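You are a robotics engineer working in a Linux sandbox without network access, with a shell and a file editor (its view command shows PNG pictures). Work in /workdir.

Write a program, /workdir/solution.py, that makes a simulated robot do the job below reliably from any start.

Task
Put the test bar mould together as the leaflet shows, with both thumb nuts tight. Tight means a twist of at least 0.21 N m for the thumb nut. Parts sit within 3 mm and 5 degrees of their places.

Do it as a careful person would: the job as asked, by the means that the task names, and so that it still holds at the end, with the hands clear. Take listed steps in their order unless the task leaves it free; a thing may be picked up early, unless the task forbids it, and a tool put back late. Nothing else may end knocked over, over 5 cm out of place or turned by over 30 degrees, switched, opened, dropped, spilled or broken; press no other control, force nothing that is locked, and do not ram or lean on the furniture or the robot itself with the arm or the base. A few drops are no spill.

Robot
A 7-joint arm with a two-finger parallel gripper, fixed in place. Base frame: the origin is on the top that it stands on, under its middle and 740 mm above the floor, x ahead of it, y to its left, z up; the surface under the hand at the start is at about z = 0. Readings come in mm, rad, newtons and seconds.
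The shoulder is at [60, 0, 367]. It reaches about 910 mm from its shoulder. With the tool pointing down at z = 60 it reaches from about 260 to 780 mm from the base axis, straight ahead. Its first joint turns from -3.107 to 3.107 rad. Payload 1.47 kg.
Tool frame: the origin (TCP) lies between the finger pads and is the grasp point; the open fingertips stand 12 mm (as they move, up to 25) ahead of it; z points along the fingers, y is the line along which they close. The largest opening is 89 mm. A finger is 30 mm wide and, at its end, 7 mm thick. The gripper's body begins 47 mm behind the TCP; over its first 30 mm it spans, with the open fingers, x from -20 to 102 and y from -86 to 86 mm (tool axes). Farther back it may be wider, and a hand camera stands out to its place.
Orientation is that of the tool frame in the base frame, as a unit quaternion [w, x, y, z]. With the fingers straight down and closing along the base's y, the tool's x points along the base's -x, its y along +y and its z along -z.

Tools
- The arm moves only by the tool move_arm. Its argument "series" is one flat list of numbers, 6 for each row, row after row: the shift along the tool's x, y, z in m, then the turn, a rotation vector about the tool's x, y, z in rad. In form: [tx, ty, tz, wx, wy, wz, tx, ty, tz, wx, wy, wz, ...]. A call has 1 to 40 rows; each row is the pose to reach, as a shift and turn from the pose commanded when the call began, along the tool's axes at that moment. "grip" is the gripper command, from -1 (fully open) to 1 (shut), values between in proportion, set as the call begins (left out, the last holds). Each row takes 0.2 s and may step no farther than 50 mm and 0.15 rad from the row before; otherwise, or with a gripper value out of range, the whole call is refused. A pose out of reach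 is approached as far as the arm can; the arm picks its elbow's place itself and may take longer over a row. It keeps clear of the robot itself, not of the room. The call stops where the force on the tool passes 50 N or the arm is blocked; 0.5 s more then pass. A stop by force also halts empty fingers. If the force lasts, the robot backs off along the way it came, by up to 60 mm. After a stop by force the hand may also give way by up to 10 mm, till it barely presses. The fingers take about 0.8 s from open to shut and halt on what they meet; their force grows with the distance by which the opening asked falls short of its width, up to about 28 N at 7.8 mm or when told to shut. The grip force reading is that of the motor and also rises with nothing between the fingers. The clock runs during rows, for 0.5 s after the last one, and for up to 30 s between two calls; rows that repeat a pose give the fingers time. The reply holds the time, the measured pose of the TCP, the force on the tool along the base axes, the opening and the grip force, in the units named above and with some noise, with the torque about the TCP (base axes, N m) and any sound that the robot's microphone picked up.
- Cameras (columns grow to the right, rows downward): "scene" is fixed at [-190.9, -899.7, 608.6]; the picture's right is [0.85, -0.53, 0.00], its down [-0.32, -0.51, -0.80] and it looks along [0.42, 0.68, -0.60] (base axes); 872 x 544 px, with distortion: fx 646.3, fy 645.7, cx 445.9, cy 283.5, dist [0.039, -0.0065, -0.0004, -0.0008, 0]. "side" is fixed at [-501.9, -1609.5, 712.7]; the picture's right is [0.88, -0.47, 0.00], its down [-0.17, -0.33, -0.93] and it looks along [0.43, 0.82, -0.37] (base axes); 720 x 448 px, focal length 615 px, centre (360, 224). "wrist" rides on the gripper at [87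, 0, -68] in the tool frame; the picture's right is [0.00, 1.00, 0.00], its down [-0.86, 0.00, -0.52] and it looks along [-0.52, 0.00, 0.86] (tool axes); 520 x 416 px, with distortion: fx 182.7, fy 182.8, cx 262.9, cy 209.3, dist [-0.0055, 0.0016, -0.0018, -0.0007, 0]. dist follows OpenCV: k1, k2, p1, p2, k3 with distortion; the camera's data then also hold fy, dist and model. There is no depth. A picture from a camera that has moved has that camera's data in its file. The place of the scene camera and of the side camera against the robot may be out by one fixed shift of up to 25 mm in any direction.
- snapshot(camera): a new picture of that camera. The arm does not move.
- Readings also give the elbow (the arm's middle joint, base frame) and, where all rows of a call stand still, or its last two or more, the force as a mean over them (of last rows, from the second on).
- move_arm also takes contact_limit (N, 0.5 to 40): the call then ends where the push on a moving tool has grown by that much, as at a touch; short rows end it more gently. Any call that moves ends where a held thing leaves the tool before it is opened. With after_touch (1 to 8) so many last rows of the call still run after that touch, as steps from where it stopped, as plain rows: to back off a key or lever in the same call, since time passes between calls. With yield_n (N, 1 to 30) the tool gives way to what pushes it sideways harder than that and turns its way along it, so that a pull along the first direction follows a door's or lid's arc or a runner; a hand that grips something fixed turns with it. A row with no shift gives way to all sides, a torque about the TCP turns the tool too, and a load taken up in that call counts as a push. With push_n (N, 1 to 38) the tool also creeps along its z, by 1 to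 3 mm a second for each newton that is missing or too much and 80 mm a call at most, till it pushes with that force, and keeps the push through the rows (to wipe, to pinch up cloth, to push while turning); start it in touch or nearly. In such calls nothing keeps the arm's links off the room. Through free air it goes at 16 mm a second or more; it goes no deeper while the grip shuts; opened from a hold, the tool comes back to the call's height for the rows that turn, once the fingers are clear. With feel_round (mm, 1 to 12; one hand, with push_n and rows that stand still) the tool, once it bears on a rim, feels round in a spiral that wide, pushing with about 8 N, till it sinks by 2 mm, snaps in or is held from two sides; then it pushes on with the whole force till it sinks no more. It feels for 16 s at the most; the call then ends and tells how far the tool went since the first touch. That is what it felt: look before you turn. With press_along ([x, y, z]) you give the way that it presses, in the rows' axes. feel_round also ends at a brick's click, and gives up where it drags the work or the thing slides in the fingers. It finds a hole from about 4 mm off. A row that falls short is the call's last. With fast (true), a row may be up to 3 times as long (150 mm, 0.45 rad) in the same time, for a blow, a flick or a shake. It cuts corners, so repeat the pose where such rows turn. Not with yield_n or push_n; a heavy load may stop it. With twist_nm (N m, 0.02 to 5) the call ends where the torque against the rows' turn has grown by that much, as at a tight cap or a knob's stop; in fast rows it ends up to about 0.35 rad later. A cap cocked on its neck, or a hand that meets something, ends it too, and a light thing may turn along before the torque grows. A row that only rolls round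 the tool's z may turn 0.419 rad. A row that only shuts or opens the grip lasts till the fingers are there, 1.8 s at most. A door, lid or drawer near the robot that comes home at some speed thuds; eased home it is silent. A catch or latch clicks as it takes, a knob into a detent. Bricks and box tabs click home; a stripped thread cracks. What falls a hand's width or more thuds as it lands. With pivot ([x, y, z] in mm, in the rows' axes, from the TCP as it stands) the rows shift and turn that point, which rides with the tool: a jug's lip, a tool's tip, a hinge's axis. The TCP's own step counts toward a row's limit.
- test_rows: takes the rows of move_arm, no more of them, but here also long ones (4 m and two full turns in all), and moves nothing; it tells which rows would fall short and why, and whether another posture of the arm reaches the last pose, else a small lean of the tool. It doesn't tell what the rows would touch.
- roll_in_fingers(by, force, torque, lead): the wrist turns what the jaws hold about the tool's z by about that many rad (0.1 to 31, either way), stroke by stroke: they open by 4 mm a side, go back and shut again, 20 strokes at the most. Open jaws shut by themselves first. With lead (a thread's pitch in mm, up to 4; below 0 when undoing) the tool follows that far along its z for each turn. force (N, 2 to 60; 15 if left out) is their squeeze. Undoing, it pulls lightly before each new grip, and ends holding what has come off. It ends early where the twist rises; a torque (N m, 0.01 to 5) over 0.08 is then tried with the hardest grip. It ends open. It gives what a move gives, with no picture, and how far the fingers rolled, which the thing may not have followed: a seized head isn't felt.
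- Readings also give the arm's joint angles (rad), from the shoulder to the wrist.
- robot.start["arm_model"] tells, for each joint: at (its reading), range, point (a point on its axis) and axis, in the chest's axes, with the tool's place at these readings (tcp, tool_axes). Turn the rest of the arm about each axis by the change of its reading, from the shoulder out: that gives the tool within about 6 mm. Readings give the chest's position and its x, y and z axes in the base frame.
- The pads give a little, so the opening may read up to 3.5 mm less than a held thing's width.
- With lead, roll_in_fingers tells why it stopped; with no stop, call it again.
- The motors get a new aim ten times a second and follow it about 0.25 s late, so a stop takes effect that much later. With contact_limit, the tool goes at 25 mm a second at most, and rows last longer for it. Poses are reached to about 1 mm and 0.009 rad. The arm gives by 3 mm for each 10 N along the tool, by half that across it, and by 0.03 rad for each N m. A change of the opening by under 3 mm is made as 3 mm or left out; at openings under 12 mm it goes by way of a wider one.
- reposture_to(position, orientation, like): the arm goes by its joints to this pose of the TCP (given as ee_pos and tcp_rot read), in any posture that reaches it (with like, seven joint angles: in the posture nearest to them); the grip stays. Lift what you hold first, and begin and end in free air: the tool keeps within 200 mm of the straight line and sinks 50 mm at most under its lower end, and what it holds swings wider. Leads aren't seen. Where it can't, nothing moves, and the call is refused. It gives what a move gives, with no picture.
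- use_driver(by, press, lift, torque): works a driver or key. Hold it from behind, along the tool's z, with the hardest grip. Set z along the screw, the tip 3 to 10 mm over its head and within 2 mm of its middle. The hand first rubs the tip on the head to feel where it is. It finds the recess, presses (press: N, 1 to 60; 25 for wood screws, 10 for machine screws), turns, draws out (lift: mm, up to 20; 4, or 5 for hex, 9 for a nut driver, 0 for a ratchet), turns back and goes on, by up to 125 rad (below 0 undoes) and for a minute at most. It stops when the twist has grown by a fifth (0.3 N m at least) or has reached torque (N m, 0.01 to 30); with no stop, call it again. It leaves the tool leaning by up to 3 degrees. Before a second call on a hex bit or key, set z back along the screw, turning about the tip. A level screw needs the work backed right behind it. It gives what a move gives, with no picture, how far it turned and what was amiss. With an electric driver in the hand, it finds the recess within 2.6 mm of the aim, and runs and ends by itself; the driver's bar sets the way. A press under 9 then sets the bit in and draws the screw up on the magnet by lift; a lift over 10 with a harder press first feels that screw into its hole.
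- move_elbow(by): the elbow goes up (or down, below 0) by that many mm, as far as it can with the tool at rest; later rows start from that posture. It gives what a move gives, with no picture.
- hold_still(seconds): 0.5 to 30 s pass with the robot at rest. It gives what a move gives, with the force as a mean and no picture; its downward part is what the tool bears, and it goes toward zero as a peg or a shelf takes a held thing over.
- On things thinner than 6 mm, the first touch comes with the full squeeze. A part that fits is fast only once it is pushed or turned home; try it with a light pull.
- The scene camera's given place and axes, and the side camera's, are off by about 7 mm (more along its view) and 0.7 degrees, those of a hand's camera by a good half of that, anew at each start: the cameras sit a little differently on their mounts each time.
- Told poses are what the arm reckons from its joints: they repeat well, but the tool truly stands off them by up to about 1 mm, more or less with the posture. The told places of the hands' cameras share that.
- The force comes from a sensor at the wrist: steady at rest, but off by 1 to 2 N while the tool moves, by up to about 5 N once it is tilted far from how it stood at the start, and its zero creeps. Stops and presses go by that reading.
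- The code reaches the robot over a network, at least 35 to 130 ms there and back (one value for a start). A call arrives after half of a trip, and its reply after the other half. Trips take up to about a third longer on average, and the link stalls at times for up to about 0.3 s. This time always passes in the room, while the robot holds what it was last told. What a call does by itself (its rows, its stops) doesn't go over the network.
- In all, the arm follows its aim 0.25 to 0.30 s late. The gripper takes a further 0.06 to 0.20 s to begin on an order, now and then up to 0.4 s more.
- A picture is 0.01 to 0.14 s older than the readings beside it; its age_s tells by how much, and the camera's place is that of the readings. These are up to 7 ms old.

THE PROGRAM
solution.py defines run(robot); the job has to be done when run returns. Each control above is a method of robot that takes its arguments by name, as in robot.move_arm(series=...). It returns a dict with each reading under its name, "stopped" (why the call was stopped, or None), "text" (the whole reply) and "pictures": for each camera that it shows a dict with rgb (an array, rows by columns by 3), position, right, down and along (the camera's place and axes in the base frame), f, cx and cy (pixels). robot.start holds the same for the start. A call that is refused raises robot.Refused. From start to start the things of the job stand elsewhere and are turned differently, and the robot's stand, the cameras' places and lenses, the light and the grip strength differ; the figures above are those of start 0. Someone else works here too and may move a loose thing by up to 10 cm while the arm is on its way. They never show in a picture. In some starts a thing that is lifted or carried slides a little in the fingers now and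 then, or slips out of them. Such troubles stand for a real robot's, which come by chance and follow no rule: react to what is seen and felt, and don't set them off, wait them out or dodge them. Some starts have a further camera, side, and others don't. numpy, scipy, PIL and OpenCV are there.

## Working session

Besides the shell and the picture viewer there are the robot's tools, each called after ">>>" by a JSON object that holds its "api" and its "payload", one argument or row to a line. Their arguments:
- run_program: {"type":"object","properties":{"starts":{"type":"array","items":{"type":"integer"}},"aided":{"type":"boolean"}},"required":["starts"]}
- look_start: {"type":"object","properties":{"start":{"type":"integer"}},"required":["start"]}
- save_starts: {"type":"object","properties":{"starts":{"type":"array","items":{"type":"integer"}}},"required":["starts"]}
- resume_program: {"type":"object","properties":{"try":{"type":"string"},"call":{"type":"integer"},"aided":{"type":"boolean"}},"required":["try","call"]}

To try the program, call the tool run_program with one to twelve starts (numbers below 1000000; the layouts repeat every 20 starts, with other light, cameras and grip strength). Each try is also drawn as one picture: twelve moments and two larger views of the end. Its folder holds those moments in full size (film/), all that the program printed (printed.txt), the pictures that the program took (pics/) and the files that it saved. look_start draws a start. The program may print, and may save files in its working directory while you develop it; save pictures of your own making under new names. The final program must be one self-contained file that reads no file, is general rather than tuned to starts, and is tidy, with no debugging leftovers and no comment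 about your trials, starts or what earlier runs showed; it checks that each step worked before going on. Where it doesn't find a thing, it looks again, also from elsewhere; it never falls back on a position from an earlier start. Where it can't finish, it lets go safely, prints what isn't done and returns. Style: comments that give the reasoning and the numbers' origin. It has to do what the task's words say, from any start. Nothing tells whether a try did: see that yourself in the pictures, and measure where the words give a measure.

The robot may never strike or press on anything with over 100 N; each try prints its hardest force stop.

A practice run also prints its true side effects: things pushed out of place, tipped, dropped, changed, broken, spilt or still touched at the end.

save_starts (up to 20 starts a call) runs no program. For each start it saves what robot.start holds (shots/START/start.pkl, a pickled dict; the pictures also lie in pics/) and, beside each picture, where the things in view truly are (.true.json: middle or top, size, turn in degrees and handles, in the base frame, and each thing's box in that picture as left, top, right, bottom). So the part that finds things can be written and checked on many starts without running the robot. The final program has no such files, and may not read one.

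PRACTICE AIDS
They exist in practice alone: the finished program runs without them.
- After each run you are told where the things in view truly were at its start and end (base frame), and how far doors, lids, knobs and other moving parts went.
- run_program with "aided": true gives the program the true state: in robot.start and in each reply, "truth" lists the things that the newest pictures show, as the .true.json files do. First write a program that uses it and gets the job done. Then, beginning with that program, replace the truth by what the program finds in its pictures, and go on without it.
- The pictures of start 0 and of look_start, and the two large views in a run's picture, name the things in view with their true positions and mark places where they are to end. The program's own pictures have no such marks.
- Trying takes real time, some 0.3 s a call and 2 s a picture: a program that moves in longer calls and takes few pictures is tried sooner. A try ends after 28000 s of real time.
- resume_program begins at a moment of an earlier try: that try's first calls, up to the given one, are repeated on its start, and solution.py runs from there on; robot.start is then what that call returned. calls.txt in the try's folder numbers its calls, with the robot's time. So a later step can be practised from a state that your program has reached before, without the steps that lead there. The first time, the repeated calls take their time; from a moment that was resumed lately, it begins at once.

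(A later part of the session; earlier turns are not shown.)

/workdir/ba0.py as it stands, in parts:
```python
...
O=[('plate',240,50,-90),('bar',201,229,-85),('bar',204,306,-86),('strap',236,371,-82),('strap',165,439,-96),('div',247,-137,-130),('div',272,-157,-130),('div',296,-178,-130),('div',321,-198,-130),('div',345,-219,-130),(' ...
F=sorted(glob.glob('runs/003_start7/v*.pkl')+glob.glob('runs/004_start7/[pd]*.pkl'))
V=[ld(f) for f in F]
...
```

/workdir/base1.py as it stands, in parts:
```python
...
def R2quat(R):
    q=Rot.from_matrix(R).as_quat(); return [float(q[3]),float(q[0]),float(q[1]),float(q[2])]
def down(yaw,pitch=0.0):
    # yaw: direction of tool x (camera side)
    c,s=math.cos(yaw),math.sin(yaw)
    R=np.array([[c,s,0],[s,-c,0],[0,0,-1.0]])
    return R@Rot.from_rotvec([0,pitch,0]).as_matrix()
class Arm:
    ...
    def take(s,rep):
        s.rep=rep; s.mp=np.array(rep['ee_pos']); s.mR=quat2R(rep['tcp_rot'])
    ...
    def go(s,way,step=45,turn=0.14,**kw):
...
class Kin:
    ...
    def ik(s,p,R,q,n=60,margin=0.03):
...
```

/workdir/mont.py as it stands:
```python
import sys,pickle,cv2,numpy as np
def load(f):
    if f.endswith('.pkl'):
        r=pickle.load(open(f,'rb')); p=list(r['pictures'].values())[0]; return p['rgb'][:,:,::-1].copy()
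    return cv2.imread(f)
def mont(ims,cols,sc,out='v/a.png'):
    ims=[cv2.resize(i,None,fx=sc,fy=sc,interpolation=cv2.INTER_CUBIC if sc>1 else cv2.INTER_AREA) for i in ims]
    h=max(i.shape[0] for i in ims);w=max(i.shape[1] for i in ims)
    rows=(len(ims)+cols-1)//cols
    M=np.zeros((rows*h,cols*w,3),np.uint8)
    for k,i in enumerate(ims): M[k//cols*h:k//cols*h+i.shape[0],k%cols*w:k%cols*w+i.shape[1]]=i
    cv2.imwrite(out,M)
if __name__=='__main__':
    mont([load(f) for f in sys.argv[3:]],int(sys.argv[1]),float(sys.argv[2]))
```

```bash
cd /workdir; cut -c1-400 $(ls -d runs/* | tail -1)/printed.txt | sed "s/'//g" | head -52
```

```text
repost [300, -100, 250] True [-0.19 -0.69 -0.22  2.85 -0.16  0.97 -0.26] None 4.7 [300.1, -99.7, 249.3] [0.002, 1.0, 0.003, -0.001] [0.1, -0.4, 0.1] [0.06, 0.02, 0.0] 88.8 0.0 [-0.175, -0.686, -0.223, 2.85, -0.175, 0.972, -0.255]
repost [270, 180, 160] True [ 0.7  -0.32  0.01  2.92  0.    0.54 -0.86] None 6.7 [270.1, 180.0, 159.5] [0.002, 0.706, 0.708, -0.001] [0.0, -0.3, 0.0] [0.05, -0.01, 0.01] 88.8 0.1 [0.672, -0.312, 0.045, 2.922, 0.019, 0.532, -0.874]
None 8.3 [270.3, 180.0, 160.3] [0.001, 0.707, 0.707, 0.0] [-0.1, -0.1, 0.1] [0.0, -0.02, 0.01] 8.0 0.0
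8 90 [(-60, 192), (-30, 188), (0, 191), (15, 192), (30, 196), (40, 196), (45, 196), (50, 196), (55, 196), (60, 196), (70, 181), (80, 164), (100, 157), (120, 156)]
None 11.3 [270.3, 179.9, 160.2] [0.001, 0.707, 0.707, 0.0] [0.0, -0.1, 0.1] [0.0, 0.0, 0.01] 20.0 0.1
20 0 [(-60, 177), (-30, 195), (0, 195), (15, 195), (30, 163), (40, 162), (45, 161), (50, 160), (55, 157), (60, 156), (70, 155), (80, 162), (100, 154), (120, 154)]
20 90 [(-60, 192), (-30, 188), (0, 191), (15, 197), (30, 202), (40, 202), (45, 202), (50, 202), (55, 202), (60, 200), (70, 184), (80, 171), (100, 163), (120, 162)]
20 179 [(-60, 177), (-30, 229), (0, 248), (15, 248), (30, 239), (40, 169), (45, 169), (50, 168), (55, 168), (60, 157), (70, 157), (80, 155), (100, 155), (120, 158)]
None 17.7 [270.3, 179.9, 160.2] [0.001, 0.707, 0.707, 0.0] [0.0, 0.0, 0.0] [0.0, -0.01, 0.01] 46.1 0.0
46 90 [(-60, 192), (-30, 188), (0, 199), (15, 210), (30, 212), (40, 212), (45, 212), (50, 212), (55, 210), (60, 205), (70, 192), (80, 182), (100, 177), (120, 170)]
None 20.8 [270.3, 179.9, 160.1] [0.001, 0.707, 0.707, 0.0] [0.0, 0.1, 0.1] [-0.02, -0.02, 0.01] 88.8 0.0
89 90 [(-60, 192), (-30, 188), (0, 226), (15, 226), (30, 226), (40, 223), (45, 221), (50, 218), (55, 216), (60, 212), (70, 202), (80, 198), (100, 198), (120, free)]
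slab +y [(30, 242), (100, 233), (120, 233)]
slab -y [(30, -155), (100, -167!joint 4 at i), (120, -172)]
repost [240, 50, 130] True [-1.11  0.05  1.42  2.72  3.02 -0.41  2.  ] None 40.2 [240.6, 50.0, 130.3] [0.0, 0.708, 0.706, 0.0] [0.0, -0.1, 0.1] [0.01, -0.02, 0.01] 20.4 0.1 [-1.073, 0.035, 1.379, 2.721, 3.056, -0.415, 1.957]
col 45 201 201 285
col 50 201 201 286
col 55 201 201 284
col 60 199 200 271
col 70 186 203 268
col 100 204 212 250
(0, 0, 0) [-0.8  0.   0.1] [ 0.      0.     -0.0006] 44.1
(0, 0, 0) [ 0.  -0.7  0. ] [ 0.0028 -0.     -0.002 ] 45.0
(0, 0, 0) [-0.3  1.   0. ] [0.     0.     0.0079] 45.8
(0.5, 0, 0) [ 0.6  0.  -0.1] [ 0.0014  0.0014 -0.002 ] 46.7
(0, 0.5, 0) [-0.2  0.1  0. ] [ 0.0028 -0.     -0.002 ] 47.6
(-0.5, 0, 0) [ 0.2  0.1 -0.1] [-0.0127 -0.0014 -0.002 ] 48.4
(0, 0, -10) [-0.1 -0.5 -0.5] [ 0.0014  0.0014 -0.002 ] 49.3
(0, 0, 0) [ 0.4  0.2 -0.2] [0.     0.     0.0065] 50.1
(0, 0, -10) [-0.4 -0.5  0.5] [ 0.0014  0.0014 -0.0006] 51.0
(0, 0, -5) [-0.4  0.3  0.1] [ 0.0028 -0.     -0.0006] 51.9
None 53.5 [239.5, 50.8, 85.2] [-0.001, 0.708, 0.707, 0.001] [0.0, -0.1, 0.6] [0.01, 0.0, 0.02] 20.4 0.2
repost [165, 439, 100] True [ 1.3   0.37  0.03  2.32 -0.03  0.45  1.46] None 58.7 [164.6, 438.7, 100.3] [-0.003, 0.999, -0.051, 0.0] [0.1, -0.4, 0.3] [0.05, 0.01, 0.01] 20.4 0.0 [1.262, 0.37, 0.068, 2.321, -0.056, 0.445, 1.48]
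None 59.8 [165.1, 439.4, 45.3] [0.0, 0.999, -0.052, -0.001] [-0.1, 0.1, 0.1] [-0.01, -0.03, 0.01] 0.0 20.1
[[ 0.14  0.99  0.1 ]
 [ 0.81 -0.17  0.56]
 [ 0.56  0.   -0.83]]
None 63.3 [115.1, 442.5, 47.2] [-0.191, 0.731, 0.616, 0.226] [1.0, 0.4, 0.9] [-0.14, 0.13, 0.09] 0.0 20.7
STOP time_s: 64.6
ee_pos: [115.1, 441.8, 39.1]
tcp_rot: [-0.191, 0.731, 0.615, 0.226]
force: [0.6, 0.6, 1.5]
torque: [-0.14, 0.08, 0.06]
finger_gap: 0.0
grasp_force: 22.0
joint angles: [2.189, 0.977, -0.787, 2.564, -0.473, -0.909, 0.89]
elbow: [-62.0, 237.0, 500.0]
joints allow a turn about the tools z of: [4.887, -0.873]
chest position: [0.1, 0.0, 367.0]
chest axes: [[1.0, 0.0, 0.0], [0.0, 1.0, 0.0], [0.0, 0.0, 1.0]]
stopped in row 1: the force on the tool changed by as much as was asked; the commanded pose now lies on the rows line, as far along as the tool got
time_s: 64.6
```

```bash
cd /workdir; cat base1.py > solution.py; cat >> solution.py <<'E'
def run(robot):
    np.set_printoptions(suppress=True,linewidth=200)
    a=Arm(robot); k=Kin(robot.start)
    a.go([([380,-250,330],a.R)])
    q,ok=k.ik(np.array([300,-50,120.]),down(0.3),[0,-0.5,0,2.7,0,1,0])
    rep=robot.reposture_to(position=[300,-50,120],orientation=R2quat(down(0.3)),like=[float(v) for v in q]); a.take(rep); a.p=np.array([300,-50,120.]); a.R=down(0.3)
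    def show(tag): print(tag,(a.mp-a.p).round(1),(1000*Rot.from_matrix(a.mR@a.R.T).as_rotvec()).round(0),a.rep['joint angles'])
    show('rep')
    for i in range(4): a.go([(a.p,a.R)]); show('zero')
    for i in range(3): a.take(robot.hold_still(seconds=1)); show('hold')
    for i in range(2): a.go([(a.p,a.R)]*5); show('zero5')
    for i in range(6): a.go([(a.p+[0.3,0,0],a.R)]); show('x+.3')
    for i in range(5): a.go([(a.p+[0,0,-5],a.R)]); show('z-5')
    for i in range(3): a.take(robot.hold_still(seconds=1)); show('hold')
    for i in range(3): a.go([(a.p+[0,0,-5],a.R)],contact_limit=5); show('z-5 cl')
    for i in range(4): a.go([(a.p+[0,0,5],a.R),(a.p,a.R),(a.p,a.R)]); show('updown')
E
```

```text
(no output)
```

>>> {"api": "run_program", "payload": {
  "starts": [7],
  "aided": true
}}

```text
start 7: the program ran to its end; ended at 39 s after 32 calls; force stops 0; side effects: none; picture: runs/006_start7/film.png
truly, at the start (base frame, mm): slotted end bar middle [201.0, 229.0, 11.0], turned -85.0 degrees; clamp strap middle [236.0, 371.0, 5.0], turned -82.0 degrees; slotted end bar middle [204.0, 306.0, 11.0], turned -86.0 degrees; clamp strap middle [165.0, 439.0, 5.0], turned -96.0 degrees; divider strip middle [247.0, -137.0, 23.0], turned -130.0 degrees; divider strip middle [272.0, -157.0, 23.0], turned -130.0 degrees; divider strip middle [296.0, -178.0, 23.0], turned -130.0 degrees; divider strip middle [321.0, -198.0, 23.0], turned -130.0 degrees; divider strip middle [345.0, -219.0, 23.0], turned -130.0 degrees; stop block middle [134.0, -262.0, 19.0], turned -124.0 degrees; stop block middle [121.0, -318.0, 19.0], turned -93.0 degrees; stop block middle [187.0, -319.0, 19.0], turned -94.0 degrees; thumb nut middle [107.0, -372.0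, 9.0], turned -114.0 degrees; thumb nut middle [224.0, -405.0, 9.0], turned -64.0 degrees; leaflet middle [514.0, -75.0, 133.0], turned -91.0 degrees; divider holder middle [296.0, -178.0, 10.0], turned -130.0 degrees
truly, at the end (base frame, mm): slotted end bar middle [201.0, 229.0, 11.0], turned -85.0 degrees; clamp strap middle [236.0, 371.0, 5.0], turned -82.0 degrees; slotted end bar middle [204.0, 306.0, 11.0], turned -86.0 degrees; clamp strap middle [165.0, 439.0, 5.0], turned -96.0 degrees; divider strip middle [247.0, -137.0, 23.0], turned -130.0 degrees; divider strip middle [272.0, -157.0, 23.0], turned -130.0 degrees; divider strip middle [296.0, -178.0, 23.0], turned -130.0 degrees; divider strip middle [321.0, -198.0, 23.0], turned -130.0 degrees; divider strip middle [345.0, -219.0, 23.0], turned -130.0 degrees; stop block middle [134.0, -262.0, 19.0], turned -124.0 degrees; stop block middle [121.0, -318.0, 19.0], turned -93.0 degrees; stop block middle [187.0, -319.0, 19.0], turned -94.0 degrees; thumb nut middle [107.0, -372.0, 9.0], turned -114.0 degrees; thumb nut middle [224.0, -405.0, 9.0], turned -64.0 degrees; mould base plate middle [240.0, 50.0, 33.0], turned -90.0 degrees; divider holder middle [296.0, -178.0, 10.0], turned -130.0 degrees
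0.2] [1. 4. 1.] [-0.068, -0.236, -0.18, 3.035, -0.124, 0.346, -0.426]
zero [ 0.1 -0.4 -0.2] [1. 4. 1.] [-0.068, -0.236, -0.18, 3.035, -0.124, 0.346, -0.426]
zero [ 0.1 -0.4 -0.2] [1. 4. 1.] [-0.068, -0.236, -0.18, 3.035, -0.124, 0.346, -0.426]
hold [ 0.1 -0.4 -0.2] [1. 4. 1.] [-0.068, -0.236, -0.18, 3.035, -0.124, 0.346, -0.426]
hold [ 0.1 -0.5 -0.2] [1. 4. 1.] [-0.068, -0.236, -0.18, 3.035, -0.124, 0.346, -0.426]
hold [ 0.1 -0.4 -0.2] [1. 4. 1.] [-0.068, -0.236, -0.18, 3.035, -0.124, 0.346, -0.426]
zero5 [ 0.1 -0.5 -0.2] [1. 4. 1.] [-0.068, -0.236, -0.18, 3.035, -0.124, 0.346, -0.426]
zero5 [ 0.1 -0.4 -0.2] [1. 4. 1.] [-0.068, -0.236, -0.18, 3.035, -0.124, 0.346, -0.426]
x+.3 [-0.2 -0.4 -0.2] [1. 4. 1.] [-0.068, -0.236, -0.18, 3.035, -0.124, 0.346, -0.426]
x+.3 [-0.5 -0.5 -0.2] [1. 4. 1.] [-0.068, -0.236, -0.18, 3.035, -0.124, 0.346, -0.426]
x+.3 [ 0.8  0.  -0.1] [1. 4. 1.] [-0.065, -0.23, -0.18, 3.03, -0.12, 0.346, -0.426]
x+.3 [ 0.3  0.  -0.1] [1. 4. 1.] [-0.065, -0.23, -0.18, 3.03, -0.12, 0.346, -0.426]
x+.3 [ 0.1  0.  -0.1] [1. 4. 1.] [-0.065, -0.23, -0.18, 3.03, -0.12, 0.346, -0.426]
x+.3 [-0.2  0.  -0.1] [1. 4. 1.] [-0.065, -0.23, -0.18, 3.03, -0.12, 0.346, -0.426]
z-5 [-0.2 -0.3  0.6] [1. 4. 1.] [-0.061, -0.204, -0.182, 3.03, -0.117, 0.319, -0.428]
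z-5 [-0.1  0.   0. ] [1. 4. 1.] [-0.058, -0.171, -0.185, 3.028, -0.11, 0.288, -0.433]
z-5 [-0.2 -0.3 -0.3] [1. 4. 1.] [-0.051, -0.14, -0.187, 3.028, -0.103, 0.257, -0.438]
z-5 [ 0.1 -0.2  0.7] [1. 4. 1.] [-0.045, -0.112, -0.19, 3.025, -0.094, 0.232, -0.443]
z-5 [ 0.1 -0.4 -0.1] [1. 4. 1.] [-0.037, -0.077, -0.194, 3.023, -0.077, 0.199, -0.454]
hold [-0.1 -0.4 -0.1] [1. 4. 1.] [-0.037, -0.077, -0.194, 3.025, -0.077, 0.199, -0.454]
hold [-0.1 -0.4 -0.2] [1. 4. 1.] [-0.037, -0.077, -0.194, 3.025, -0.077, 0.199, -0.454]
hold [-0.1 -0.4 -0.2] [1. 4. 1.] [-0.037, -0.077, -0.194, 3.025, -0.077, 0.199, -0.454]
z-5 cl [-0.  -0.4  0.6] [1. 4. 1.] [-0.026, -0.049, -0.197, 3.021, -0.058, 0.173, -0.468]
z-5 cl [ 0.1 -0.6  0.1] [1. 4. 1.] [-0.016, -0.014, -0.197, 3.018, -0.023, 0.143, -0.49]
z-5 cl [ 0.1 -0.7  0. ] [1. 4. 1.] [-0.007, 0.016, -0.19, 3.014, 0.026, 0.115, -0.524]
updown [ 0.3 -0.7  0.3] [1. 4. 1.] [-0.005, 0.016, -0.194, 3.014, 0.023, 0.117, -0.522]
updown [ 0.3 -0.8  0.1] [1. 4. 1.] [-0.003, 0.016, -0.195, 3.014, 0.024, 0.115, -0.522]
updown [ 0.2 -0.9 -0.5] [1. 4. 1.] [0.0, 0.019, -0.197, 3.014, 0.031, 0.112, -0.527]
updown [ 0.1 -0.9 -0.1] [1. 4. 1.] [0.002, 0.017, -0.201, 3.014, 0.028, 0.115, -0.525]
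```

```bash
mkdir -p /workdir/src; cd /workdir/src; cat > a_geom.py <<'E'
"""Put the test bar mould together in the leaflet's order: end bars, dividers,
stop blocks, clamp straps, thumb nuts.

Every part is found in the hand camera's pictures by fitting its known edges.
Before a part goes in, it and the mould are measured in one picture, so the
errors of arm and camera cancel; it is then lowered under a force limit.
Lengths are in mm, angles in rad, poses are 4 x 4 matrices in the base frame.
"""
import itertools
import math

import cv2
import numpy as np
from scipy.spatial.transform import Rotation

PI = math.pi


class Setback(Exception):
    """A step did not work; it can be tried again after a new look."""


# ------------------------------------------------------------------ geometry

def pose(x=0.0, y=0.0, z=0.0, yaw=0.0):
    c, s = math.cos(yaw), math.sin(yaw)
    return np.array([[c, -s, 0, x], [s, c, 0, y], [0, 0, 1, z], [0, 0, 0, 1.0]])


def twist(six):
    """The pose of a shift (first three) and a rotation vector (last three)."""
    out = np.eye(4)
    out[:3, :3] = Rotation.from_rotvec(six[3:]).as_matrix()
    out[:3, 3] = six[:3]
    return out


def untwist(frame):
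    return np.r_[frame[:3, 3], Rotation.from_matrix(frame[:3, :3]).as_rotvec()]


def inverse(frame):
    return np.linalg.inv(frame)


def carry(frame, points):
    return np.asarray(points, float) @ frame[:3, :3].T + frame[:3, 3]


def shifted(frame, x=0.0, y=0.0, z=0.0):
    return pose(x, y, z) @ frame


def heading(frame):
    return math.atan2(frame[1, 0], frame[0, 0])


def levelled(frame):
    return pose(*frame[:3, 3], heading(frame))


def distance(a, b):
    return float(np.linalg.norm(a[:3, 3] - b[:3, 3]))


def angle_between(a, b):
    return float(np.linalg.norm(untwist(inverse(a) @ b)[3:]))


def blend(a, b, share):
    return a @ twist(untwist(inverse(a) @ b) * share)


def pointing_down(x, y, z, yaw, pitch=0.0):
    """Tool pose with the camera towards yaw; pitch above 0 raises the camera
    and swings the fingertips to its side."""
    return pose(x, y, z, yaw) @ np.diag([1.0, -1, -1, 1]) @ twist([0, 0, 0, 0, pitch, 0])


def boxes(*spans):
    """Boxes (x0, x1, y0, y1, z0, z1) as matrices that map the cube [-1, 1]^3
    onto them, so that `frame @ boxes` moves them."""
    spans = np.array(spans, float).reshape(-1, 3, 2)
    out = np.tile(np.eye(4), (len(spans), 1, 1))
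    out[:, range(3), range(3)] = np.abs(spans[..., 1] - spans[..., 0]) / 2
    out[:, :3, 3] = spans.mean(2)
    return out


def joined(*groups):
    return np.concatenate([boxes(), *groups])


def clearance(first, second, enough=30.0):
    """The least gap between two sets of boxes, by separating axes."""
    offset = first[:, None, :3, 3] - second[None, :, :3, 3]
    size_a, size_b = (np.linalg.norm(g[:, :3, :3], axis=(1, 2)) for g in (first, second))
    i, j = np.nonzero(np.linalg.norm(offset, axis=2) < size_a[:, None] + size_b + enough)
    if not len(i):
        return enough
    a, b = first[i, :3, :3].transpose(0, 2, 1), second[j, :3, :3].transpose(0, 2, 1)
    axes = np.concatenate([a, b, np.cross(a[:, :, None], b[:, None]).reshape(-1, 9, 3) + 1e-9], 1)
    axes /= np.linalg.norm(axes, axis=2, keepdims=True)
    reach = np.abs(axes @ np.concatenate([a, b], 1).transpose(0, 2, 1)).sum(2)
    gaps = np.abs(axes @ offset[i, j][..., None])[..., 0] - reach
    return min(enough, float(gaps.max(1).min()))


def hidden(eye, points, solids, spare=1.5):
    """Which points lie behind a box; the last `spare` mm of a sight line are
    left out, so that a box does not hide its own visible edges."""
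    if not len(solids) or not len(points):
        return np.zeros(len(points), bool)
    to_cube = np.linalg.inv(solids)
    sight = points - eye
    start = (to_cube[:, :3, :3] @ eye + to_cube[:, :3, 3])[..., None]
    way = to_cube[:, :3, :3] @ sight.T + 1e-12
    low, high = (-0.995 - start) / way, (0.995 - start) / way
    enter, leave = np.minimum(low, high).max(1), np.maximum(low, high).min(1)
    return ((enter < leave) & (leave > 0) & (enter < 1 - spare / np.linalg.norm(sight, axis=1))).any(0)


def lowest(solids):
    return float((solids[:, 2, 3] - np.abs(solids[:, 2, :3]).sum(1)).min())

E
cat > b_robot.py <<'E'

# ----------------------------------------------------------------- the robot

SHOULDER = np.array([60.0, 0.0, 367.0])
# Link lengths as robot.start["arm_model"] gives them: shoulder to elbow, elbow
# to wrist, wrist to TCP, each in the frame of the joint before it.
UPPER_ARM = np.array([52.5, 0.0, 293.0])
FOREARM = np.array([-77.5, 0.0, 342.5])
WRIST_TO_TCP = np.array([-76.0, 0.0, 247.0])
# The stand's slab overhangs the table, and a post rises from its back corner.
SLAB = boxes((-140, 139, -131, 218, 68, 100))
POST_AT = np.array([-105.0, 185.0])
FULL_OPENING = 89.0


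def tip_ahead(opening):
    """How far the fingertips stand ahead of the TCP: they swing on 55 mm links,
    from 12 mm when fully open to 25 mm."""
    return math.sqrt(55 ** 2 - (opening / 2 - 9) ** 2) - 30.0


def hand_boxes(opening):
    """The gripper's outline in the tool frame, as test_rows reckons with it."""
    half, tip = opening / 2, tip_ahead(opening)
    spans = [(-24, 24, -52, 52, -72, -47), (-38, 38, -53, 53, -160, -72),    # body
             (-56, -38, -18, 18, -128, -72), (-48, 48, -48, 48, -295, -160),  # back box, wrist
             (68, 109, -16, 16, -105, -60), (38, 90, -8, 8, -130, -85)]       # camera, stalk
    for side in (-1, 1):
        spans += [(-15, 15, side * half, side * (half + 8), tip - 7, tip),
                  (-15, 15, side * half, side * (half + 13), -10, tip - 7),
                  (-15, 15, side * half, side * (half + 21), -20, -10),
                  (-17, 17, side * half * 0.8, side * (40 + 0.27 * opening), -30, -20),
                  (-17, 17, side * half * 0.6, side * (55 + 0.38 * opening), -100, -30)]
    return boxes(*spans)


def stand_boxes(tool):
    """The slab, and the arm's round column as a box that faces the tool."""
    towards = math.atan2(tool[1, 3], tool[0, 3] - SHOULDER[0])
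    return joined(SLAB, pose(*SHOULDER[:2], 0, towards) @ boxes((-60, 66, -52, 52, 100, 440)))


def about(axis, angles):
    """Rotation matrices about y (axis 1) or z (axis 2) for an array of angles."""
    angles = np.asarray(angles, float)
    i, j = (axis + 1) % 3, (axis + 2) % 3
    out = np.zeros(angles.shape + (3, 3))
    out[..., axis, axis] = 1
    out[..., i, i] = out[..., j, j] = np.cos(angles)
    out[..., j, i] = np.sin(angles)
    out[..., i, j] = -np.sin(angles)
    return out


def forward(q):
    """Tool poses and elbow places for rows of joint angles."""
    upper = about(2, q[:, 0]) @ about(1, q[:, 1]) @ about(2, q[:, 2])
    fore = upper @ about(1, q[:, 3])
    wrist = fore @ about(2, q[:, 4]) @ about(1, q[:, 5])
    elbow = SHOULDER + upper @ UPPER_ARM
    tool = np.tile(np.eye(4), (len(q), 1, 1))
    tool[:, :3, :3] = wrist @ about(2, q[:, 6] + PI)
    tool[:, :3, 3] = elbow + fore @ FOREARM + wrist @ WRIST_TO_TCP
    return tool, elbow


def postures(tool, limits):
    """All postures that reach a tool pose, and a cost for each. The last joint
    is the free one: given its angle, the other six follow in closed form."""
    q7 = np.arange(limits[6, 0], limits[6, 1], 0.02)
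    wrist = tool[:3, :3] @ about(2, -q7 - PI)
    span = tool[:3, 3] - wrist @ WRIST_TO_TCP - SHOULDER
    upper_len, fore_len = np.linalg.norm(UPPER_ARM), np.linalg.norm(FOREARM)
    bend = ((span ** 2).sum(1) - upper_len ** 2 - fore_len ** 2) / (2 * upper_len * fore_len)
    q4 = np.arccos(np.clip(bend, -1, 1)) + math.acos(UPPER_ARM @ FOREARM / (upper_len * fore_len))
    in_fore = about(1, -q4) @ UPPER_ARM + FOREARM
    in_wrist = np.einsum('nij,ni->nj', wrist, span)
    sine = -in_wrist[:, 1] / in_fore[:, 0]
    real = (np.abs(bend) < 1) & (np.abs(sine) < 1)
    found = []
    for q5 in (np.arcsin(np.clip(sine, -1, 1)), PI - np.arcsin(np.clip(sine, -1, 1))):
        q6 = (np.arctan2(in_fore[:, 0] * np.cos(q5), in_fore[:, 2])
              - np.arctan2(in_wrist[:, 0], in_wrist[:, 2]))
        upper = wrist @ about(1, -q6) @ about(2, -q5) @ about(1, -q4)
        for sign in (1, -1):
            found.append(np.c_[np.arctan2(sign * upper[:, 1, 2], sign * upper[:, 0, 2]),
                               sign * np.arccos(np.clip(upper[:, 2, 2], -1, 1)),
                               np.arctan2(sign * upper[:, 2, 1], -sign * upper[:, 2, 0]),
                               q4, q5, q6, q7][real])
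    q = (np.concatenate(found) + PI) % (2 * PI) - PI
    return q
E
cd /workdir; python3 - <<'E'
exec(open('src/a_geom.py').read()+open('src/b_robot.py').read())
import pickle
np.set_printoptions(precision=3,suppress=True,linewidth=150)
s=pickle.load(open('shots/7/start.pkl','rb')); lim=np.array(s['arm_model']['range'])
print(forward(np.array([[2.939, -1.286, -1.878, 2.309, -1.553, 1.161, 2.061],s['joint angles']]))[0])
for T in [pointing_down(300,-50,120,0.3),pointing_down(188,50,120,1.57),pointing_down(760,0,30,0),pointing_down(700,0,30,0)]:
    q=postures(T,lim); ok=((q>lim[:,0])&(q<lim[:,1])).all(1); print(len(q),ok.sum(), np.abs(forward(q)[0]-T).max() if len(q) else None)
    print(q[ok][np.argsort((q[ok][:,[2,4]]**2).sum(1))][:5])
E
```

```text
[[[   1.      -0.004   -0.001  235.414]
  [  -0.004   -1.      -0.007  370.465]
  [  -0.001    0.007   -1.      49.339]
  [   0.       0.       0.       1.   ]]

 [[  -1.       0.001    0.001  399.486]
  [   0.001    1.      -0.001 -279.188]
  [  -0.001   -0.001   -1.     308.6  ]
  [   0.       0.       0.       1.   ]]]
936 440 5.115907697472721e-13
[[-0.22  -0.238  0.019  3.04   0.014  0.34  -0.514]
 [-0.187 -0.238 -0.024  3.04  -0.017  0.34  -0.494]
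 [-0.254 -0.238  0.063  3.04   0.044  0.34  -0.534]
 [-0.154 -0.238 -0.068  3.04  -0.048  0.34  -0.474]
 [-0.287 -0.239  0.106  3.039  0.075  0.34  -0.554]]
864 304 5.684341886080801e-13
[[ 2.138 -1.323 -1.482  3.121  1.665 -1.325 -2.594]
 [-1.389 -1.269  1.462  3.12  -1.686 -1.271  0.206]
 [ 2.124 -1.183 -1.431  3.116  1.721 -1.187 -2.614]
 [-1.375 -1.149  1.418  3.115 -1.736 -1.153  0.226]
 [ 2.11  -1.088 -1.394  3.112  1.763 -1.094 -2.634]]
148 95 6.536993168992922e-13
[[-0.006  1.277  0.013  0.879 -0.015  0.986  0.006]
 [ 0.016  1.278 -0.032  0.878  0.037  0.986 -0.014]
 [-0.028  1.278  0.058  0.878 -0.067  0.987  0.026]
 [ 0.037  1.279 -0.078  0.878  0.089  0.988 -0.034]
 [-0.05   1.28   0.104  0.877 -0.119  0.989  0.046]]
228 123 5.400124791776761e-13
[[-0.006  1.011  0.008  1.392 -0.01   0.738  0.006]
 [ 0.016  1.011 -0.02   1.392  0.026  0.739 -0.014]
 [-0.028  1.011  0.037  1.392 -0.046  0.739  0.026]
 [ 0.037  1.012 -0.049  1.392  0.062  0.739 -0.034]
 [-0.05   1.012  0.065  1.392 -0.082  0.74   0.046]]
```

```bash
cd /workdir/src; python3 - <<'E'
s=open('b_robot.py').read()
s=s.replace('''    q = (np.concatenate(found) + PI) % (2 * PI) - PI
    return q
''','''    q = (np.concatenate(found) + PI) % (2 * PI) - PI
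    room = np.minimum(q - limits[:, 0], limits[:, 1] - q)
    q, room = q[room.min(1) > 0.045], room[room.min(1) > 0.045]
    elbow = forward(q)[1]
    # Wanted: room in every joint, and the elbow high, clear of the post and not
    # swung back (a wall may be near). An untwisted upper arm keeps the bulge of
    # the shoulder away from the wrist.
    cost = ((np.maximum(0, 1 - room / [0.3, 0.3, 0.3, 0.15, 0.3, 0.3, 0.35]) ** 2).sum(1) * 3
            + 0.5 * q[:, 2] ** 2 + 0.08 * q[:, 4] ** 2
            + (np.maximum(0, 430 - elbow[:, 2]) / 70) ** 2
            + (np.maximum(0, 190 - np.linalg.norm(elbow[:, :2] - POST_AT, axis=1)) / 40) ** 2
            + 3 * np.maximum(0, -q[:, 1] - 0.5) ** 2 + 4 * np.maximum(0, 0.45 - q[:, 3]))
    return q, cost


class Arm:
    """Moves in the base frame. `aim` is the pose last commanded, `tool` the one read."""

    def __init__(self, robot):
        self.robot = robot
        self.limits = np.array(robot.start["arm_model"]["range"], float)
        self.read(robot.start)
        self.aim = self.tool

    def read(self, reply):
        self.tool = np.eye(4)
        self.tool[:3, :3] = Rotation.from_quat(np.roll(reply["tcp_rot"], -1)).as_matrix()
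        self.tool[:3, 3] = reply["ee_pos"]
        self.joints = np.array(reply["joint angles"], float)
        self.force = np.array(reply["force"], float)
        self.torque = np.array(reply["torque"], float)
        self.opening = reply["finger_gap"]
        self.stopped = reply["stopped"]
        self.text = reply["text"]

    def series(self, rows):
        units = [1e-3, 1e-3, 1e-3, 1, 1, 1]
        return [float(v) for row in rows for v in untwist(inverse(self.aim) @ row) * units]

    def move(self, *goals, step=30.0, opening=None, **options):
        """Straight lines through the goals; True if nothing stopped the call."""
        rows, last = [], self.aim
        for goal in goals:
            count = max(1, math.ceil(max(distance(last, goal) / step, angle_between(last, goal) / 0.13)))
            rows += [blend(last, goal, k / count) for k in range(1, count + 1)]
            last = goal
        if opening is not None:
            options["grip"] = float(np.clip(1 - 2 * opening / FULL_OPENING, -1, 1))
        while rows:
            # A call's rows are turns from its start, so 20 keep well under half a turn.
            now, rows = rows[:20], rows[20:]
            self.read(self.robot.move_arm(series=self.series(now), **options))
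            if self.stopped:
                self.aim = self.aim_after_stop(now[-1])
                return False
            self.aim = now[-1]
        return True

    def aim_after_stop(self, goal):
        way = goal[:3, 3] - self.aim[:3, 3]
        if "row's line" not in self.stopped or not way.any():
            return self.tool
        return blend(self.aim, goal, way @ (self.tool[:3, 3] - self.aim[:3, 3]) / (way @ way))

    def grip(self, opening):
        self.move(self.aim, opening=opening)

    def strain(self, tool):
        """The cost of the best posture for a pose; infinite if out of reach."""
        return postures(tool, self.limits)[1].min(initial=math.inf)

    def allows(self, tool):
        """The robot's own word on whether some posture holds this pose clear of itself."""
        text = self.robot.test_rows(series=self.series([tool]))["text"]
        return "every row is in reach" in text or "another posture" in text

    def leg(self, start, goal, carried, obstacles):
        """A posture for `goal` whose joint sweep from `start` keeps `carried`
        (boxes in the tool frame) off the obstacles, or None."""
        q, cost = postures(goal, self.limits)
        cost = cost + 0.06 * ((q - start) ** 2 * [1, 1, 1, 1, 1, 1, 0.3]).sum(1)
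        for _ in range(4):
            if not np.isfinite(cost).any():
                break
            best = q[cost.argmin()]
            count = int(np.abs(best - start).max() / 0.08) + 3
            tools = forward(np.linspace(start, best, count))[0]
            gaps = [clearance(t @ carried, joined(obstacles, stand_boxes(t))) for t in tools]
            lean = np.arccos(np.clip(-tools[:, 2, 2], -1, 1))
            if min(gaps) > min(8, gaps[0] - 1, gaps[-1] - 1) and lean.max() < max(lean[0], lean[-1]) + 0.45:
                return best
            cost[np.abs(q - best).max(1) < 0.7] = math.inf
        return None

    def routes(self, goal):
        """Way points to try, the shortest route first, then higher and wider ones."""
        ends = [self.aim, goal]
        radius = [math.hypot(*(t[:2, 3] - SHOULDER[:2])) for t in ends]
        bearing = [math.atan2(t[1, 3], t[0, 3] - SHOULDER[0]) for t in ends]
        yield [goal]
        for lift, least in ((25, 0), (60, 0), (60, 290), (130, 290), (230, 330)):
            way = []
            for share in (0, 0.5, 1):
                point = blend(*ends, share)
                r, b = max(least, np.interp(share, [0, 1], radius)), np.interp(share, [0, 1], bearing)
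                point[:3, 3] = SHOULDER[0] + r * math.cos(b), r * math.sin(b), point[2, 3] + lift
                way.append(point)
            yield from ([way[1], goal], [way[0], way[2], goal], [*way, goal])

    def travel(self, goal, load, obstacles):
        """Go through free air by the joints, which also resets the posture."""
        carried = joined(hand_boxes(self.opening), load)
        refusals = 0
        for way in self.routes(goal):
            legs, q = [], self.joints
            for point in way:
                q = self.leg(q, point, carried, obstacles)
                if q is None:
                    break
                legs.append((point, q))
            else:
                try:
                    for point, q in legs:
                        self.reposture(point, q)
                    return
                except self.robot.Refused:
                    refusals += 1
                    if refusals == 3:
                        break
        raise Setback("no clear way to %s" % goal[:3, 3].round())

    def reposture(self, goal, like):
        turn = np.roll(Rotation.from_matrix(goal[:3, :3]).as_quat(), 1)
        self.read(self.robot.reposture_to(position=goal[:3, 3].tolist(), orientation=turn.tolist(),
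                                          like=like.tolist()))
        self.aim = self.tool if self.stopped else goal
        if self.stopped:
            raise Setback("stopped on the way: %s" % self.stopped)

''')
open('b_robot.py','w').write(s)
E
cat > c_parts.py <<'E'

# ----------------------------------------------------------------- the parts
# Sizes were measured in the hand camera's pictures. A part's frame has its
# origin in the middle of its underside and x along its length.

PLATE_TOP = 16.0
BAR_HEIGHT = 22.0
STUD_X = 77.3
DOWEL_Y = 62.0
SLOT_PITCH = 26.0
SHORT_PINS = ((40.0, -39.0), (15.0, -13.0), (-10.0, 13.0))
STUD_TOP, DOWEL_TOP, SHORT_PIN_TOP = 65.0, 53.0, 30.5
HOLDER_FLOOR = 11.5
HOLDER_PITCH = 32.0


def line(start, end, depth=0.0, spacing=4.0):
    """Edge samples, as rows of place, direction and the depth of the side face below."""
    start, way = np.array(start, float), np.subtract(end, start, dtype=float)
    length = np.linalg.norm(way)
    count = max(2, round(length / spacing))
    margin = min(2.0, length * 0.36) / length
    shares = np.linspace(margin, 1 - margin, count)[:, None]
    return np.c_[start + shares * way, np.tile(way / length, (count, 1)), np.full(count, depth)]


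def ring(x, y, z, radius, count=14, depth=0.0):
    a = np.arange(count) * 2 * PI / count
    return np.c_[x + radius * np.cos(a), y + radius * np.sin(a), np.full(count, z),
                 -np.sin(a), np.cos(a), np.zeros(count), np.full(count, depth)]


def outline(corners, z, depth, spacing=4.0):
    """The edges of a top face, counter-clockwise, so that outside is to their right."""
    return np.vstack([line((*a, z), (*b, z), depth, spacing)
                      for a, b in zip(corners, corners[1:] + corners[:1])])


def oblong(x, y):
    return [(-x, -y), (x, -y), (x, y), (-x, y)]


def uprights(x, y, low, high, spacing=4.0):
    return np.vstack([line((*c, low), (*c, high), 0, spacing) for c in oblong(x, y)])


def three_holes(z, radius):
    return np.vstack([ring(x, 0, z, radius) for x in (-DOWEL_Y, 0, DOWEL_Y)])


class Shape:
    """Edges to see, boxes to avoid, and how the fingers take it."""

    def __init__(self, name, edges, solids, width=0.0, opening=0.0):
        self.name, self.edges, self.solids = name, np.vstack(edges), solids
        self.width, self.opening = width, opening
        self.length, self.height = 2 * solids[0, 0, 0], solids[0, 2, 3] + solids[0, 2, 2]


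def slotted_outline():
    corners = [(-74.8, -17), (74.8, -17), (74.8, 16.3)]
    for x in np.arange(2, -3, -1) * SLOT_PITCH:
        corners += [(x + 4.2, 16.3), (x + 4.2, 11), (x - 4.2, 11), (x - 4.2, 16.3)]
    return corners + [(-74.8, 16.3)]


def pin_boxes(places, top):
    return boxes(*[(x - 3, x + 3, y - 3, y + 3, PLATE_TOP, top) for x, y in places])


STUDS = [(x, 0) for x in (-STUD_X, STUD_X)]
DOWELS = list(itertools.product((-STUD_X, STUD_X), (-DOWEL_Y, DOWEL_Y)))
PLATE = Shape("base plate", [outline(oblong(105, 80), PLATE_TOP, PLATE_TOP)],
              joined(boxes((-105, 105, -80, 80, 0, PLATE_TOP)), pin_boxes(STUDS, STUD_TOP),
                     pin_boxes(DOWELS, DOWEL_TOP), pin_boxes(SHORT_PINS, SHORT_PIN_TOP)))
BAR = Shape("end bar", [outline(slotted_outline(), BAR_HEIGHT, BAR_HEIGHT), three_holes(BAR_HEIGHT, 3.5)],
            boxes((-74.8, 74.8, -17, 16.3, 0, BAR_HEIGHT)), 34, 47)
STRAP = Shape("clamp strap", [outline(oblong(74.8, 17), 10, 10), three_holes(10, 3.7)],
              boxes((-74.8, 74.8, -17, 17, 0, 10)), 34, 47)
DIVIDER = Shape("divider", [outline(oblong(65, 2.9), 22, 22), uprights(65, 2.9, 5, 22, 6),
                            line((-65, -2, 0), (-65, 2, 0)), line((65, -2, 0), (65, 2, 0))],
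                boxes((-65, 65, -2.9, 2.9, 0, 22)), 6, 20)
BLOCK = Shape("stop block", [outline(oblong(9, 9), 38, 38, 3), outline(oblong(9, 9), 0, 0, 3),
                             uprights(9, 9, 0, 38)], boxes((-9, 9, -9, 9, 0, 38)), 18, 34)
NUT = Shape("thumb nut", [ring(0, 0, 18, 13.5, 28, 12), ring(0, 0, 18, 3.2)],
            boxes((-12, 12, -12, 12, 0, 17.5)), 27, 44)
HOLDER = Shape("divider holder", [outline(oblong(50, 85), 19, 19)], boxes((-50, 50, -85, 85, 0, 19)))
# The leaflet is a 420 mm wide card that leans back by 193 mm over 265 mm of
# height; its origin is in the middle of its lower edge, y away from the reader.
LEAFLET_FACE = twist([0, 0, 0, math.atan2(265, 193), 0, 0])
LEAFLET = Shape("leaflet", [line(*carry(LEAFLET_FACE, ends), 0, 12) for ends in (
    [(-210, 0, 0), (210, 0, 0)], [(210, 0, 0), (210, 328, 0)],
    [(210, 328, 0), (-210, 328, 0)], [(-210, 328, 0), (-210, 0, 0)])],
    joined(LEAFLET_FACE @ boxes((-210, 210, 0, 328, -6, 0)), boxes((-150, 150, 110, 200, 0, 140))))


class Part:
    def __init__(self, shape, at):
        self.shape, self.at = shape, at

    @property
    def solids(self):
        return self.at @ self.shape.solids


def solids_of(parts):
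    return joined(*[part.solids for part in parts])


def seats():
    """The leaflet's steps: each shape with its seats in the plate's frame. The
    bars' slots (their +y side) face the middle."""
    ends = [(STUD_X, PI / 2), (-STUD_X, -PI / 2)]
    on_bars = PLATE_TOP + BAR_HEIGHT
    return [(BAR, [pose(x, 0, PLATE_TOP, yaw) for x, yaw in ends]),
            (DIVIDER, [pose(0, k * SLOT_PITCH, PLATE_TOP) for k in range(-2, 3)]),
            (BLOCK, [pose(x, y, PLATE_TOP) for x, y in SHORT_PINS]),
            (STRAP, [pose(x, 0, on_bars, yaw) for x, yaw in ends]),
            (NUT, [pose(x, 0, STUD_TOP) for x, _ in ends])]

E
cat > d_see.py <<'E'

# -------------------------------------------------------------------- seeing

class View:
    """A picture with its camera. `solids` are the boxes that block its sight."""

    def __init__(self, picture):
        self.rgb = np.asarray(picture["rgb"])
        left, _, right = np.linalg.svd(np.array([picture[k] for k in ("right", "down", "along")], float).T)
        self.told = np.eye(4)
        self.told[:3, :3], self.told[:3, 3] = left @ right, picture["position"]
        self.eye, self.tool = self.told, None
        self.focal = np.array([picture["f"], picture.get("fy", picture["f"])], float)
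        self.centre = np.array([picture["cx"], picture["cy"]], float)
        self.lens = np.array(picture.get("dist", [0] * 5), float)
        # In logarithms an edge counts the same in light and shade; the offset
        # keeps the grain of dark areas down. Channels: lightness, red, blue.
        logs = np.log(cv2.GaussianBlur(self.rgb.astype(np.float32), (0, 0), 0.6) + 14)
        self.image = np.dstack([logs.mean(2), logs[..., 0] - logs[..., 1], logs[..., 2] - logs[..., 1]])
        self.clear = np.ones(self.rgb.shape[:2], np.uint8)

    def mask_hand(self, tool, opening):
        self.tool = tool
        height, width = self.clear.shape
        grid = np.stack(np.meshgrid(np.arange(1, width, 3), np.arange(1, height, 3)), -1)
        sights = np.c_[((grid - self.centre) / self.focal).reshape(-1, 2), np.ones(grid[..., 0].size)]
        hand = np.delete(hand_boxes(opening), [4, 5], 0)
        covered = hidden(self.eye[:3, 3], carry(self.eye, sights * 250), tool @ hand)
        clear = cv2.resize((~covered).reshape(grid.shape[:2]).astype(np.uint8), (width, height),
                           interpolation=cv2.INTER_NEAREST)
        self.clear = cv2.erode(clear, np.ones((3, 3), np.uint8))

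    def pixels(self, points):
        """Where points show; far outside the picture if they are behind the lens."""
        local = carry(inverse(self.eye), points)
        flat = np.clip(local[..., :2] / np.maximum(local[..., 2:], 1e-3), -2.5, 2.5)
        x, y = flat[..., 0], flat[..., 1]
        k1, k2, p1, p2, k3 = self.lens
        r = np.minimum(x * x + y * y, 4)
        gain = 1 + r * (k1 + r * (k2 + r * k3))
        bent = np.stack([x * gain + 2 * p1 * x * y + p2 * (r + 2 * x * x),
                         y * gain + 2 * p2 * x * y + p1 * (r + 2 * y * y)], -1)
        return np.where(local[..., 2:] > 5, bent * self.focal + self.centre, -1e4)

    def sample(self, image, pixels):
        pixels = pixels.astype(np.float32)
        return cv2.remap(image, pixels[..., 0], pixels[..., 1], cv2.INTER_LINEAR)

    def edges(self, part, reach, others):
        """Look for the part's visible edges within `reach` pixels. Gives their
        places on the part, the pixels and normals found, and a weight for each
        (0 where no edge shows)."""
        rows = part.shape.edges
        points = carry(part.at, rows[:, :3])
        at = self.pixels(points)
        along = self.pixels(carry(part.at, rows[:, :3] + 0.5 * rows[:, 3:6])) - at
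        size = np.linalg.norm(along, axis=1, keepdims=True) + 1e-9
        normal = np.c_[-along[:, 1], along[:, 0]] / size
        steps = np.arange(-reach - 0.75, reach + 0.8, 0.25)
        window = at[:, None] + normal[:, None] * steps[:, None]
        # A side face seen as a sliver blurs its two edges into one: skip those.
        sliver = ((self.pixels(carry(part.at, rows[:, :3] - rows[:, 6:] * [0, 0, 1])) - at) * normal).sum(1)
        seen = (self.sample(self.clear, window).all(1) & (size[:, 0] > 0.05) & ~((sliver > 0.4) & (sliver < 2.5))
                & ~hidden(self.eye[:3, 3], points, joined(part.solids, others)))
        if not seen.any():
            return rows[:0, :3], at[:0], normal[:0], np.zeros(0)
        at, normal, window, along = at[seen], normal[seen], window[seen], (along / size)[seen]
        profile = sum(self.sample(self.image, window + k * along[:, None]) for k in (-1, 0, 1)) / 3
        slope = np.linalg.norm(profile[:, 4:] - profile[:, :-4], axis=2)
        steps = steps[2:-2]
        peak = (slope[:, 1:-1] >= slope[:, :-2]) & (slope[:, 1:-1] > slope[:, 2:])
        merit = np.sqrt(slope[:, 1:-1]) * peak * np.exp(-(steps[1:-1] / reach) ** 2 / 2)
        index, best = np.arange(len(at)), merit.argmax(1)
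        before, top, after = (slope[index, best + k] for k in range(3))
        offset = steps[best + 1] + 0.25 * np.clip((before - after) / (2 * (before - 2 * top + after) - 1e-9), -1, 1)
        # Grain gives slopes up to about 0.03; real edges mostly exceed 0.1.
        weight = np.clip((top - 0.03) / 0.07, 0, 1) * peak[index, best]
        return rows[seen, :3], at + normal * offset[:, None], normal, weight


def match(part, views, others):
    """The share of the part's visible edge samples that show within a pixel of
    where they should, and how many are visible."""
    hits = count = 0
    for view in views:
        places, found, normal, weight = view.edges(part, 1.5, others)
        miss = np.abs(((view.pixels(carry(part.at, places)) - found) * normal).sum(1))
        hits, count = hits + (weight * (miss < 1)).sum(), count + len(weight)
    return hits / max(count, 1), count


def fit(parts, views, spread, others, reaches=(4, 2.5, 1.5, 1.5), mount=None):
    """Move the parts till their edges lie on those in the views (robust
    Gauss-Newton). `spread` is how far each may be off in its own six axes.
    With `mount`, the camera's seat on the hand is solved for as well and
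    returned, and each view may be off as much as the arm's readings are."""
    spreads = [spread] * len(parts)
    if mount is not None:
        spreads += [(4, 4, 4, 0.008, 0.008, 0.008)] + [(0.4, 0.4, 0.4, 0.001, 0.001, 0.001)] * len(views)
    stiffness = np.maximum(np.concatenate(spreads), 1e-5) ** -2.0
    state = np.zeros((len(spreads), 6))
    origins = [part.at for part in parts]

    def apply():
        for part, origin, six in zip(parts, origins, state):
            part.at = origin @ twist(six)
        for view, six in zip(views, state[len(parts) + 1:]):
            view.eye = view.told @ mount @ twist(state[len(parts)] + six)

    for reach in reaches:
        found = [(i, j, view.edges(part, reach, joined(others, solids_of(p for p in parts if p is not part))))
                 for i, part in enumerate(parts) for j, view in enumerate(views)]
        for _ in range(3):
            normal_matrix, gradient = np.diag(stiffness), stiffness * state.ravel()
            for i, j, (places, pixels, normal, weight) in found:
                view, to_eye = views[j], inverse(views[j].eye) @ parts[i].at
                local = carry(to_eye, places)
                miss = ((view.pixels(carry(parts[i].at, places)) - pixels) * normal).sum(1)
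                pull = np.c_[normal, -(normal * local[:, :2]).sum(1) / local[:, 2]] * view.focal[0] / local[:, 2:]
                slopes = np.zeros((len(miss), len(state), 6))
                slopes[:, i] = np.c_[pull @ to_eye[:3, :3], np.cross(places, pull @ to_eye[:3, :3])]
                if mount is not None:
                    slopes[:, len(parts)] = slopes[:, len(parts) + 1 + j] = -np.c_[pull, np.cross(local, pull)]
                slopes = slopes.reshape(len(miss), state.size)
                # Samples on one edge err together, so each counts as good to 0.6 px only.
                weight = weight / (1 + (miss / (0.3 * reach)) ** 2) / 0.6 ** 2
                normal_matrix = normal_matrix + slopes.T @ (slopes * weight[:, None])
                gradient = gradient + slopes.T @ (weight * miss)
            state -= np.linalg.solve(normal_matrix, gradient).reshape(-1, 6)
            apply()
    return None if mount is None else mount @ twist(state[len(parts)])

E
cd /workdir; cat > core.py <<'E'
import glob,pickle
for _f in sorted(glob.glob('/workdir/src/[a-y]_*.py')): exec(compile(open(_f).read(),_f,'exec'))
np.set_printoptions(precision=3,suppress=True,linewidth=170)
def overlay(view,parts,others=None,sc=2,crop=None):
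    im=cv2.resize(view.rgb[:,:,::-1],None,fx=sc,fy=sc,interpolation=cv2.INTER_CUBIC)
    m=cv2.resize(view.clear,None,fx=sc,fy=sc,interpolation=cv2.INTER_NEAREST)
    cs,_=cv2.findContours(m,cv2.RETR_LIST,cv2.CHAIN_APPROX_NONE); cv2.drawContours(im,cs,-1,(255,0,255),1)
    for p in parts:
        o=joined(solids_of(q for q in parts if q is not p),boxes() if others is None else others)
        pl,f,n,w=view.edges(p,1.5,o); at=view.pixels(carry(p.at,pl)); ok=(np.abs(((at-f)*n).sum(1))<1)&(w>.3)
        for u,k in zip(at,ok): cv2.circle(im,tuple(int(round(x*16)) for x in (u+.5)*sc-.5),16,(0,255,0) if k else (0,0,255),-1,cv2.LINE_AA,4)
    if crop: im=im[crop[1]*sc:crop[3]*sc,crop[0]*sc:crop[2]*sc]
    return im
E
cat > t1.py <<'E'
from core import *
import mont,time
NOM=np.eye(4); NOM[:3,:3]=np.array([[0,1,0],[-0.8563,0,-0.5165],[-0.5165,0,0.8563]]).T; NOM[:3,3]=[86.6,0,-68]
F=sorted(glob.glob('runs/003_start7/v*.pkl')+glob.glob('runs/004_start7/[pd]*.pkl'))
V=[]
for f in F:
    v=View(pickle.load(open(f,'rb'))['pictures']['wrist']); v.mask_hand(v.told@inverse(NOM),89); V.append(v)
r=math.radians
P=[Part(PLATE,pose(240,50,0,r(-90))),Part(BAR,pose(201,229,0,r(5))),Part(BAR,pose(204,306,0,r(4))),Part(STRAP,pose(236,371,0,r(8))),Part(STRAP,pose(165,439,0,r(-6)))]
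P+=[Part(DIVIDER,pose(x,y,HOLDER_FLOOR,r(-130))) for x,y in [(247,-137),(272,-157),(296,-178),(321,-198),(345,-219)]]
P+=[Part(BLOCK,pose(x,y,0,r(a))) for x,y,a in [(134,-262,-124),(121,-318,-93),(187,-319,-94)]]+[Part(NUT,pose(107,-372)),Part(NUT,pose(224,-405))]
t=time.time()
m=fit(P,V,(3,3,1,0,0,.05),SLAB,(5,4,2.5,1.5,1.5),np.eye(4)); print(untwist(m),time.time()-t)
for p in P: print(p.shape.name,p.at[:3,3],round(math.degrees(heading(p.at)),2),match(p,V,joined(SLAB,solids_of(q for q in P if q is not p))))
pickle.dump((P,V,F),open('t1.pkl','wb'))
mont.mont([overlay(V[[n in f for f in F].index(True)],P,SLAB) for n in ['p1','v6','d1','d5']],2,0.8)
E
python3 t1.py
```

```text
[-1.491 -1.666 -1.018  0.005  0.005 -0.   ] 2.809295177459717
base plate [240.156  50.934   0.98 ] -90.0 (np.float64(0.9003321094898771), 2274)
end bar [200.92  230.563   0.149] 4.85 (np.float64(0.9188308410229389), 1654)
end bar [204.365 307.541   0.08 ] 4.2 (np.float64(0.9258032016884155), 1027)
clamp strap [236.084 372.353  -0.001] 7.8 (np.float64(0.9739726027397261), 730)
clamp strap [165.112 440.777  -0.032] -6.44 (np.float64(0.9859154929577465), 497)
divider [ 247.221 -136.335   11.177] -129.89 (np.float64(0.9705866898032999), 1119)
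divider [ 271.838 -156.91    11.29 ] -129.88 (np.float64(0.9718955683708191), 1050)
divider [ 296.456 -177.595   11.276] -129.87 (np.float64(0.9615156889224079), 909)
divider [ 321.179 -198.134   11.28 ] -129.86 (np.float64(0.9455155850137011), 701)
divider [ 345.789 -218.794   11.203] -129.86 (np.float64(0.9583625237283331), 583)
stop block [ 133.408 -262.183    0.191] -123.17 (np.float64(0.9661985264116901), 587)
stop block [ 120.58  -317.828    0.378] -94.61 (np.float64(0.9727117864097037), 410)
stop block [ 186.935 -319.48     0.201] -92.55 (np.float64(0.9722555828438769), 554)
thumb nut [ 106.215 -372.262    0.003] 0.06 (np.float64(0.9583599635532924), 245)
thumb nut [ 223.774 -405.772    0.347] -0.1 (np.float64(0.9037009740279893), 236)
```

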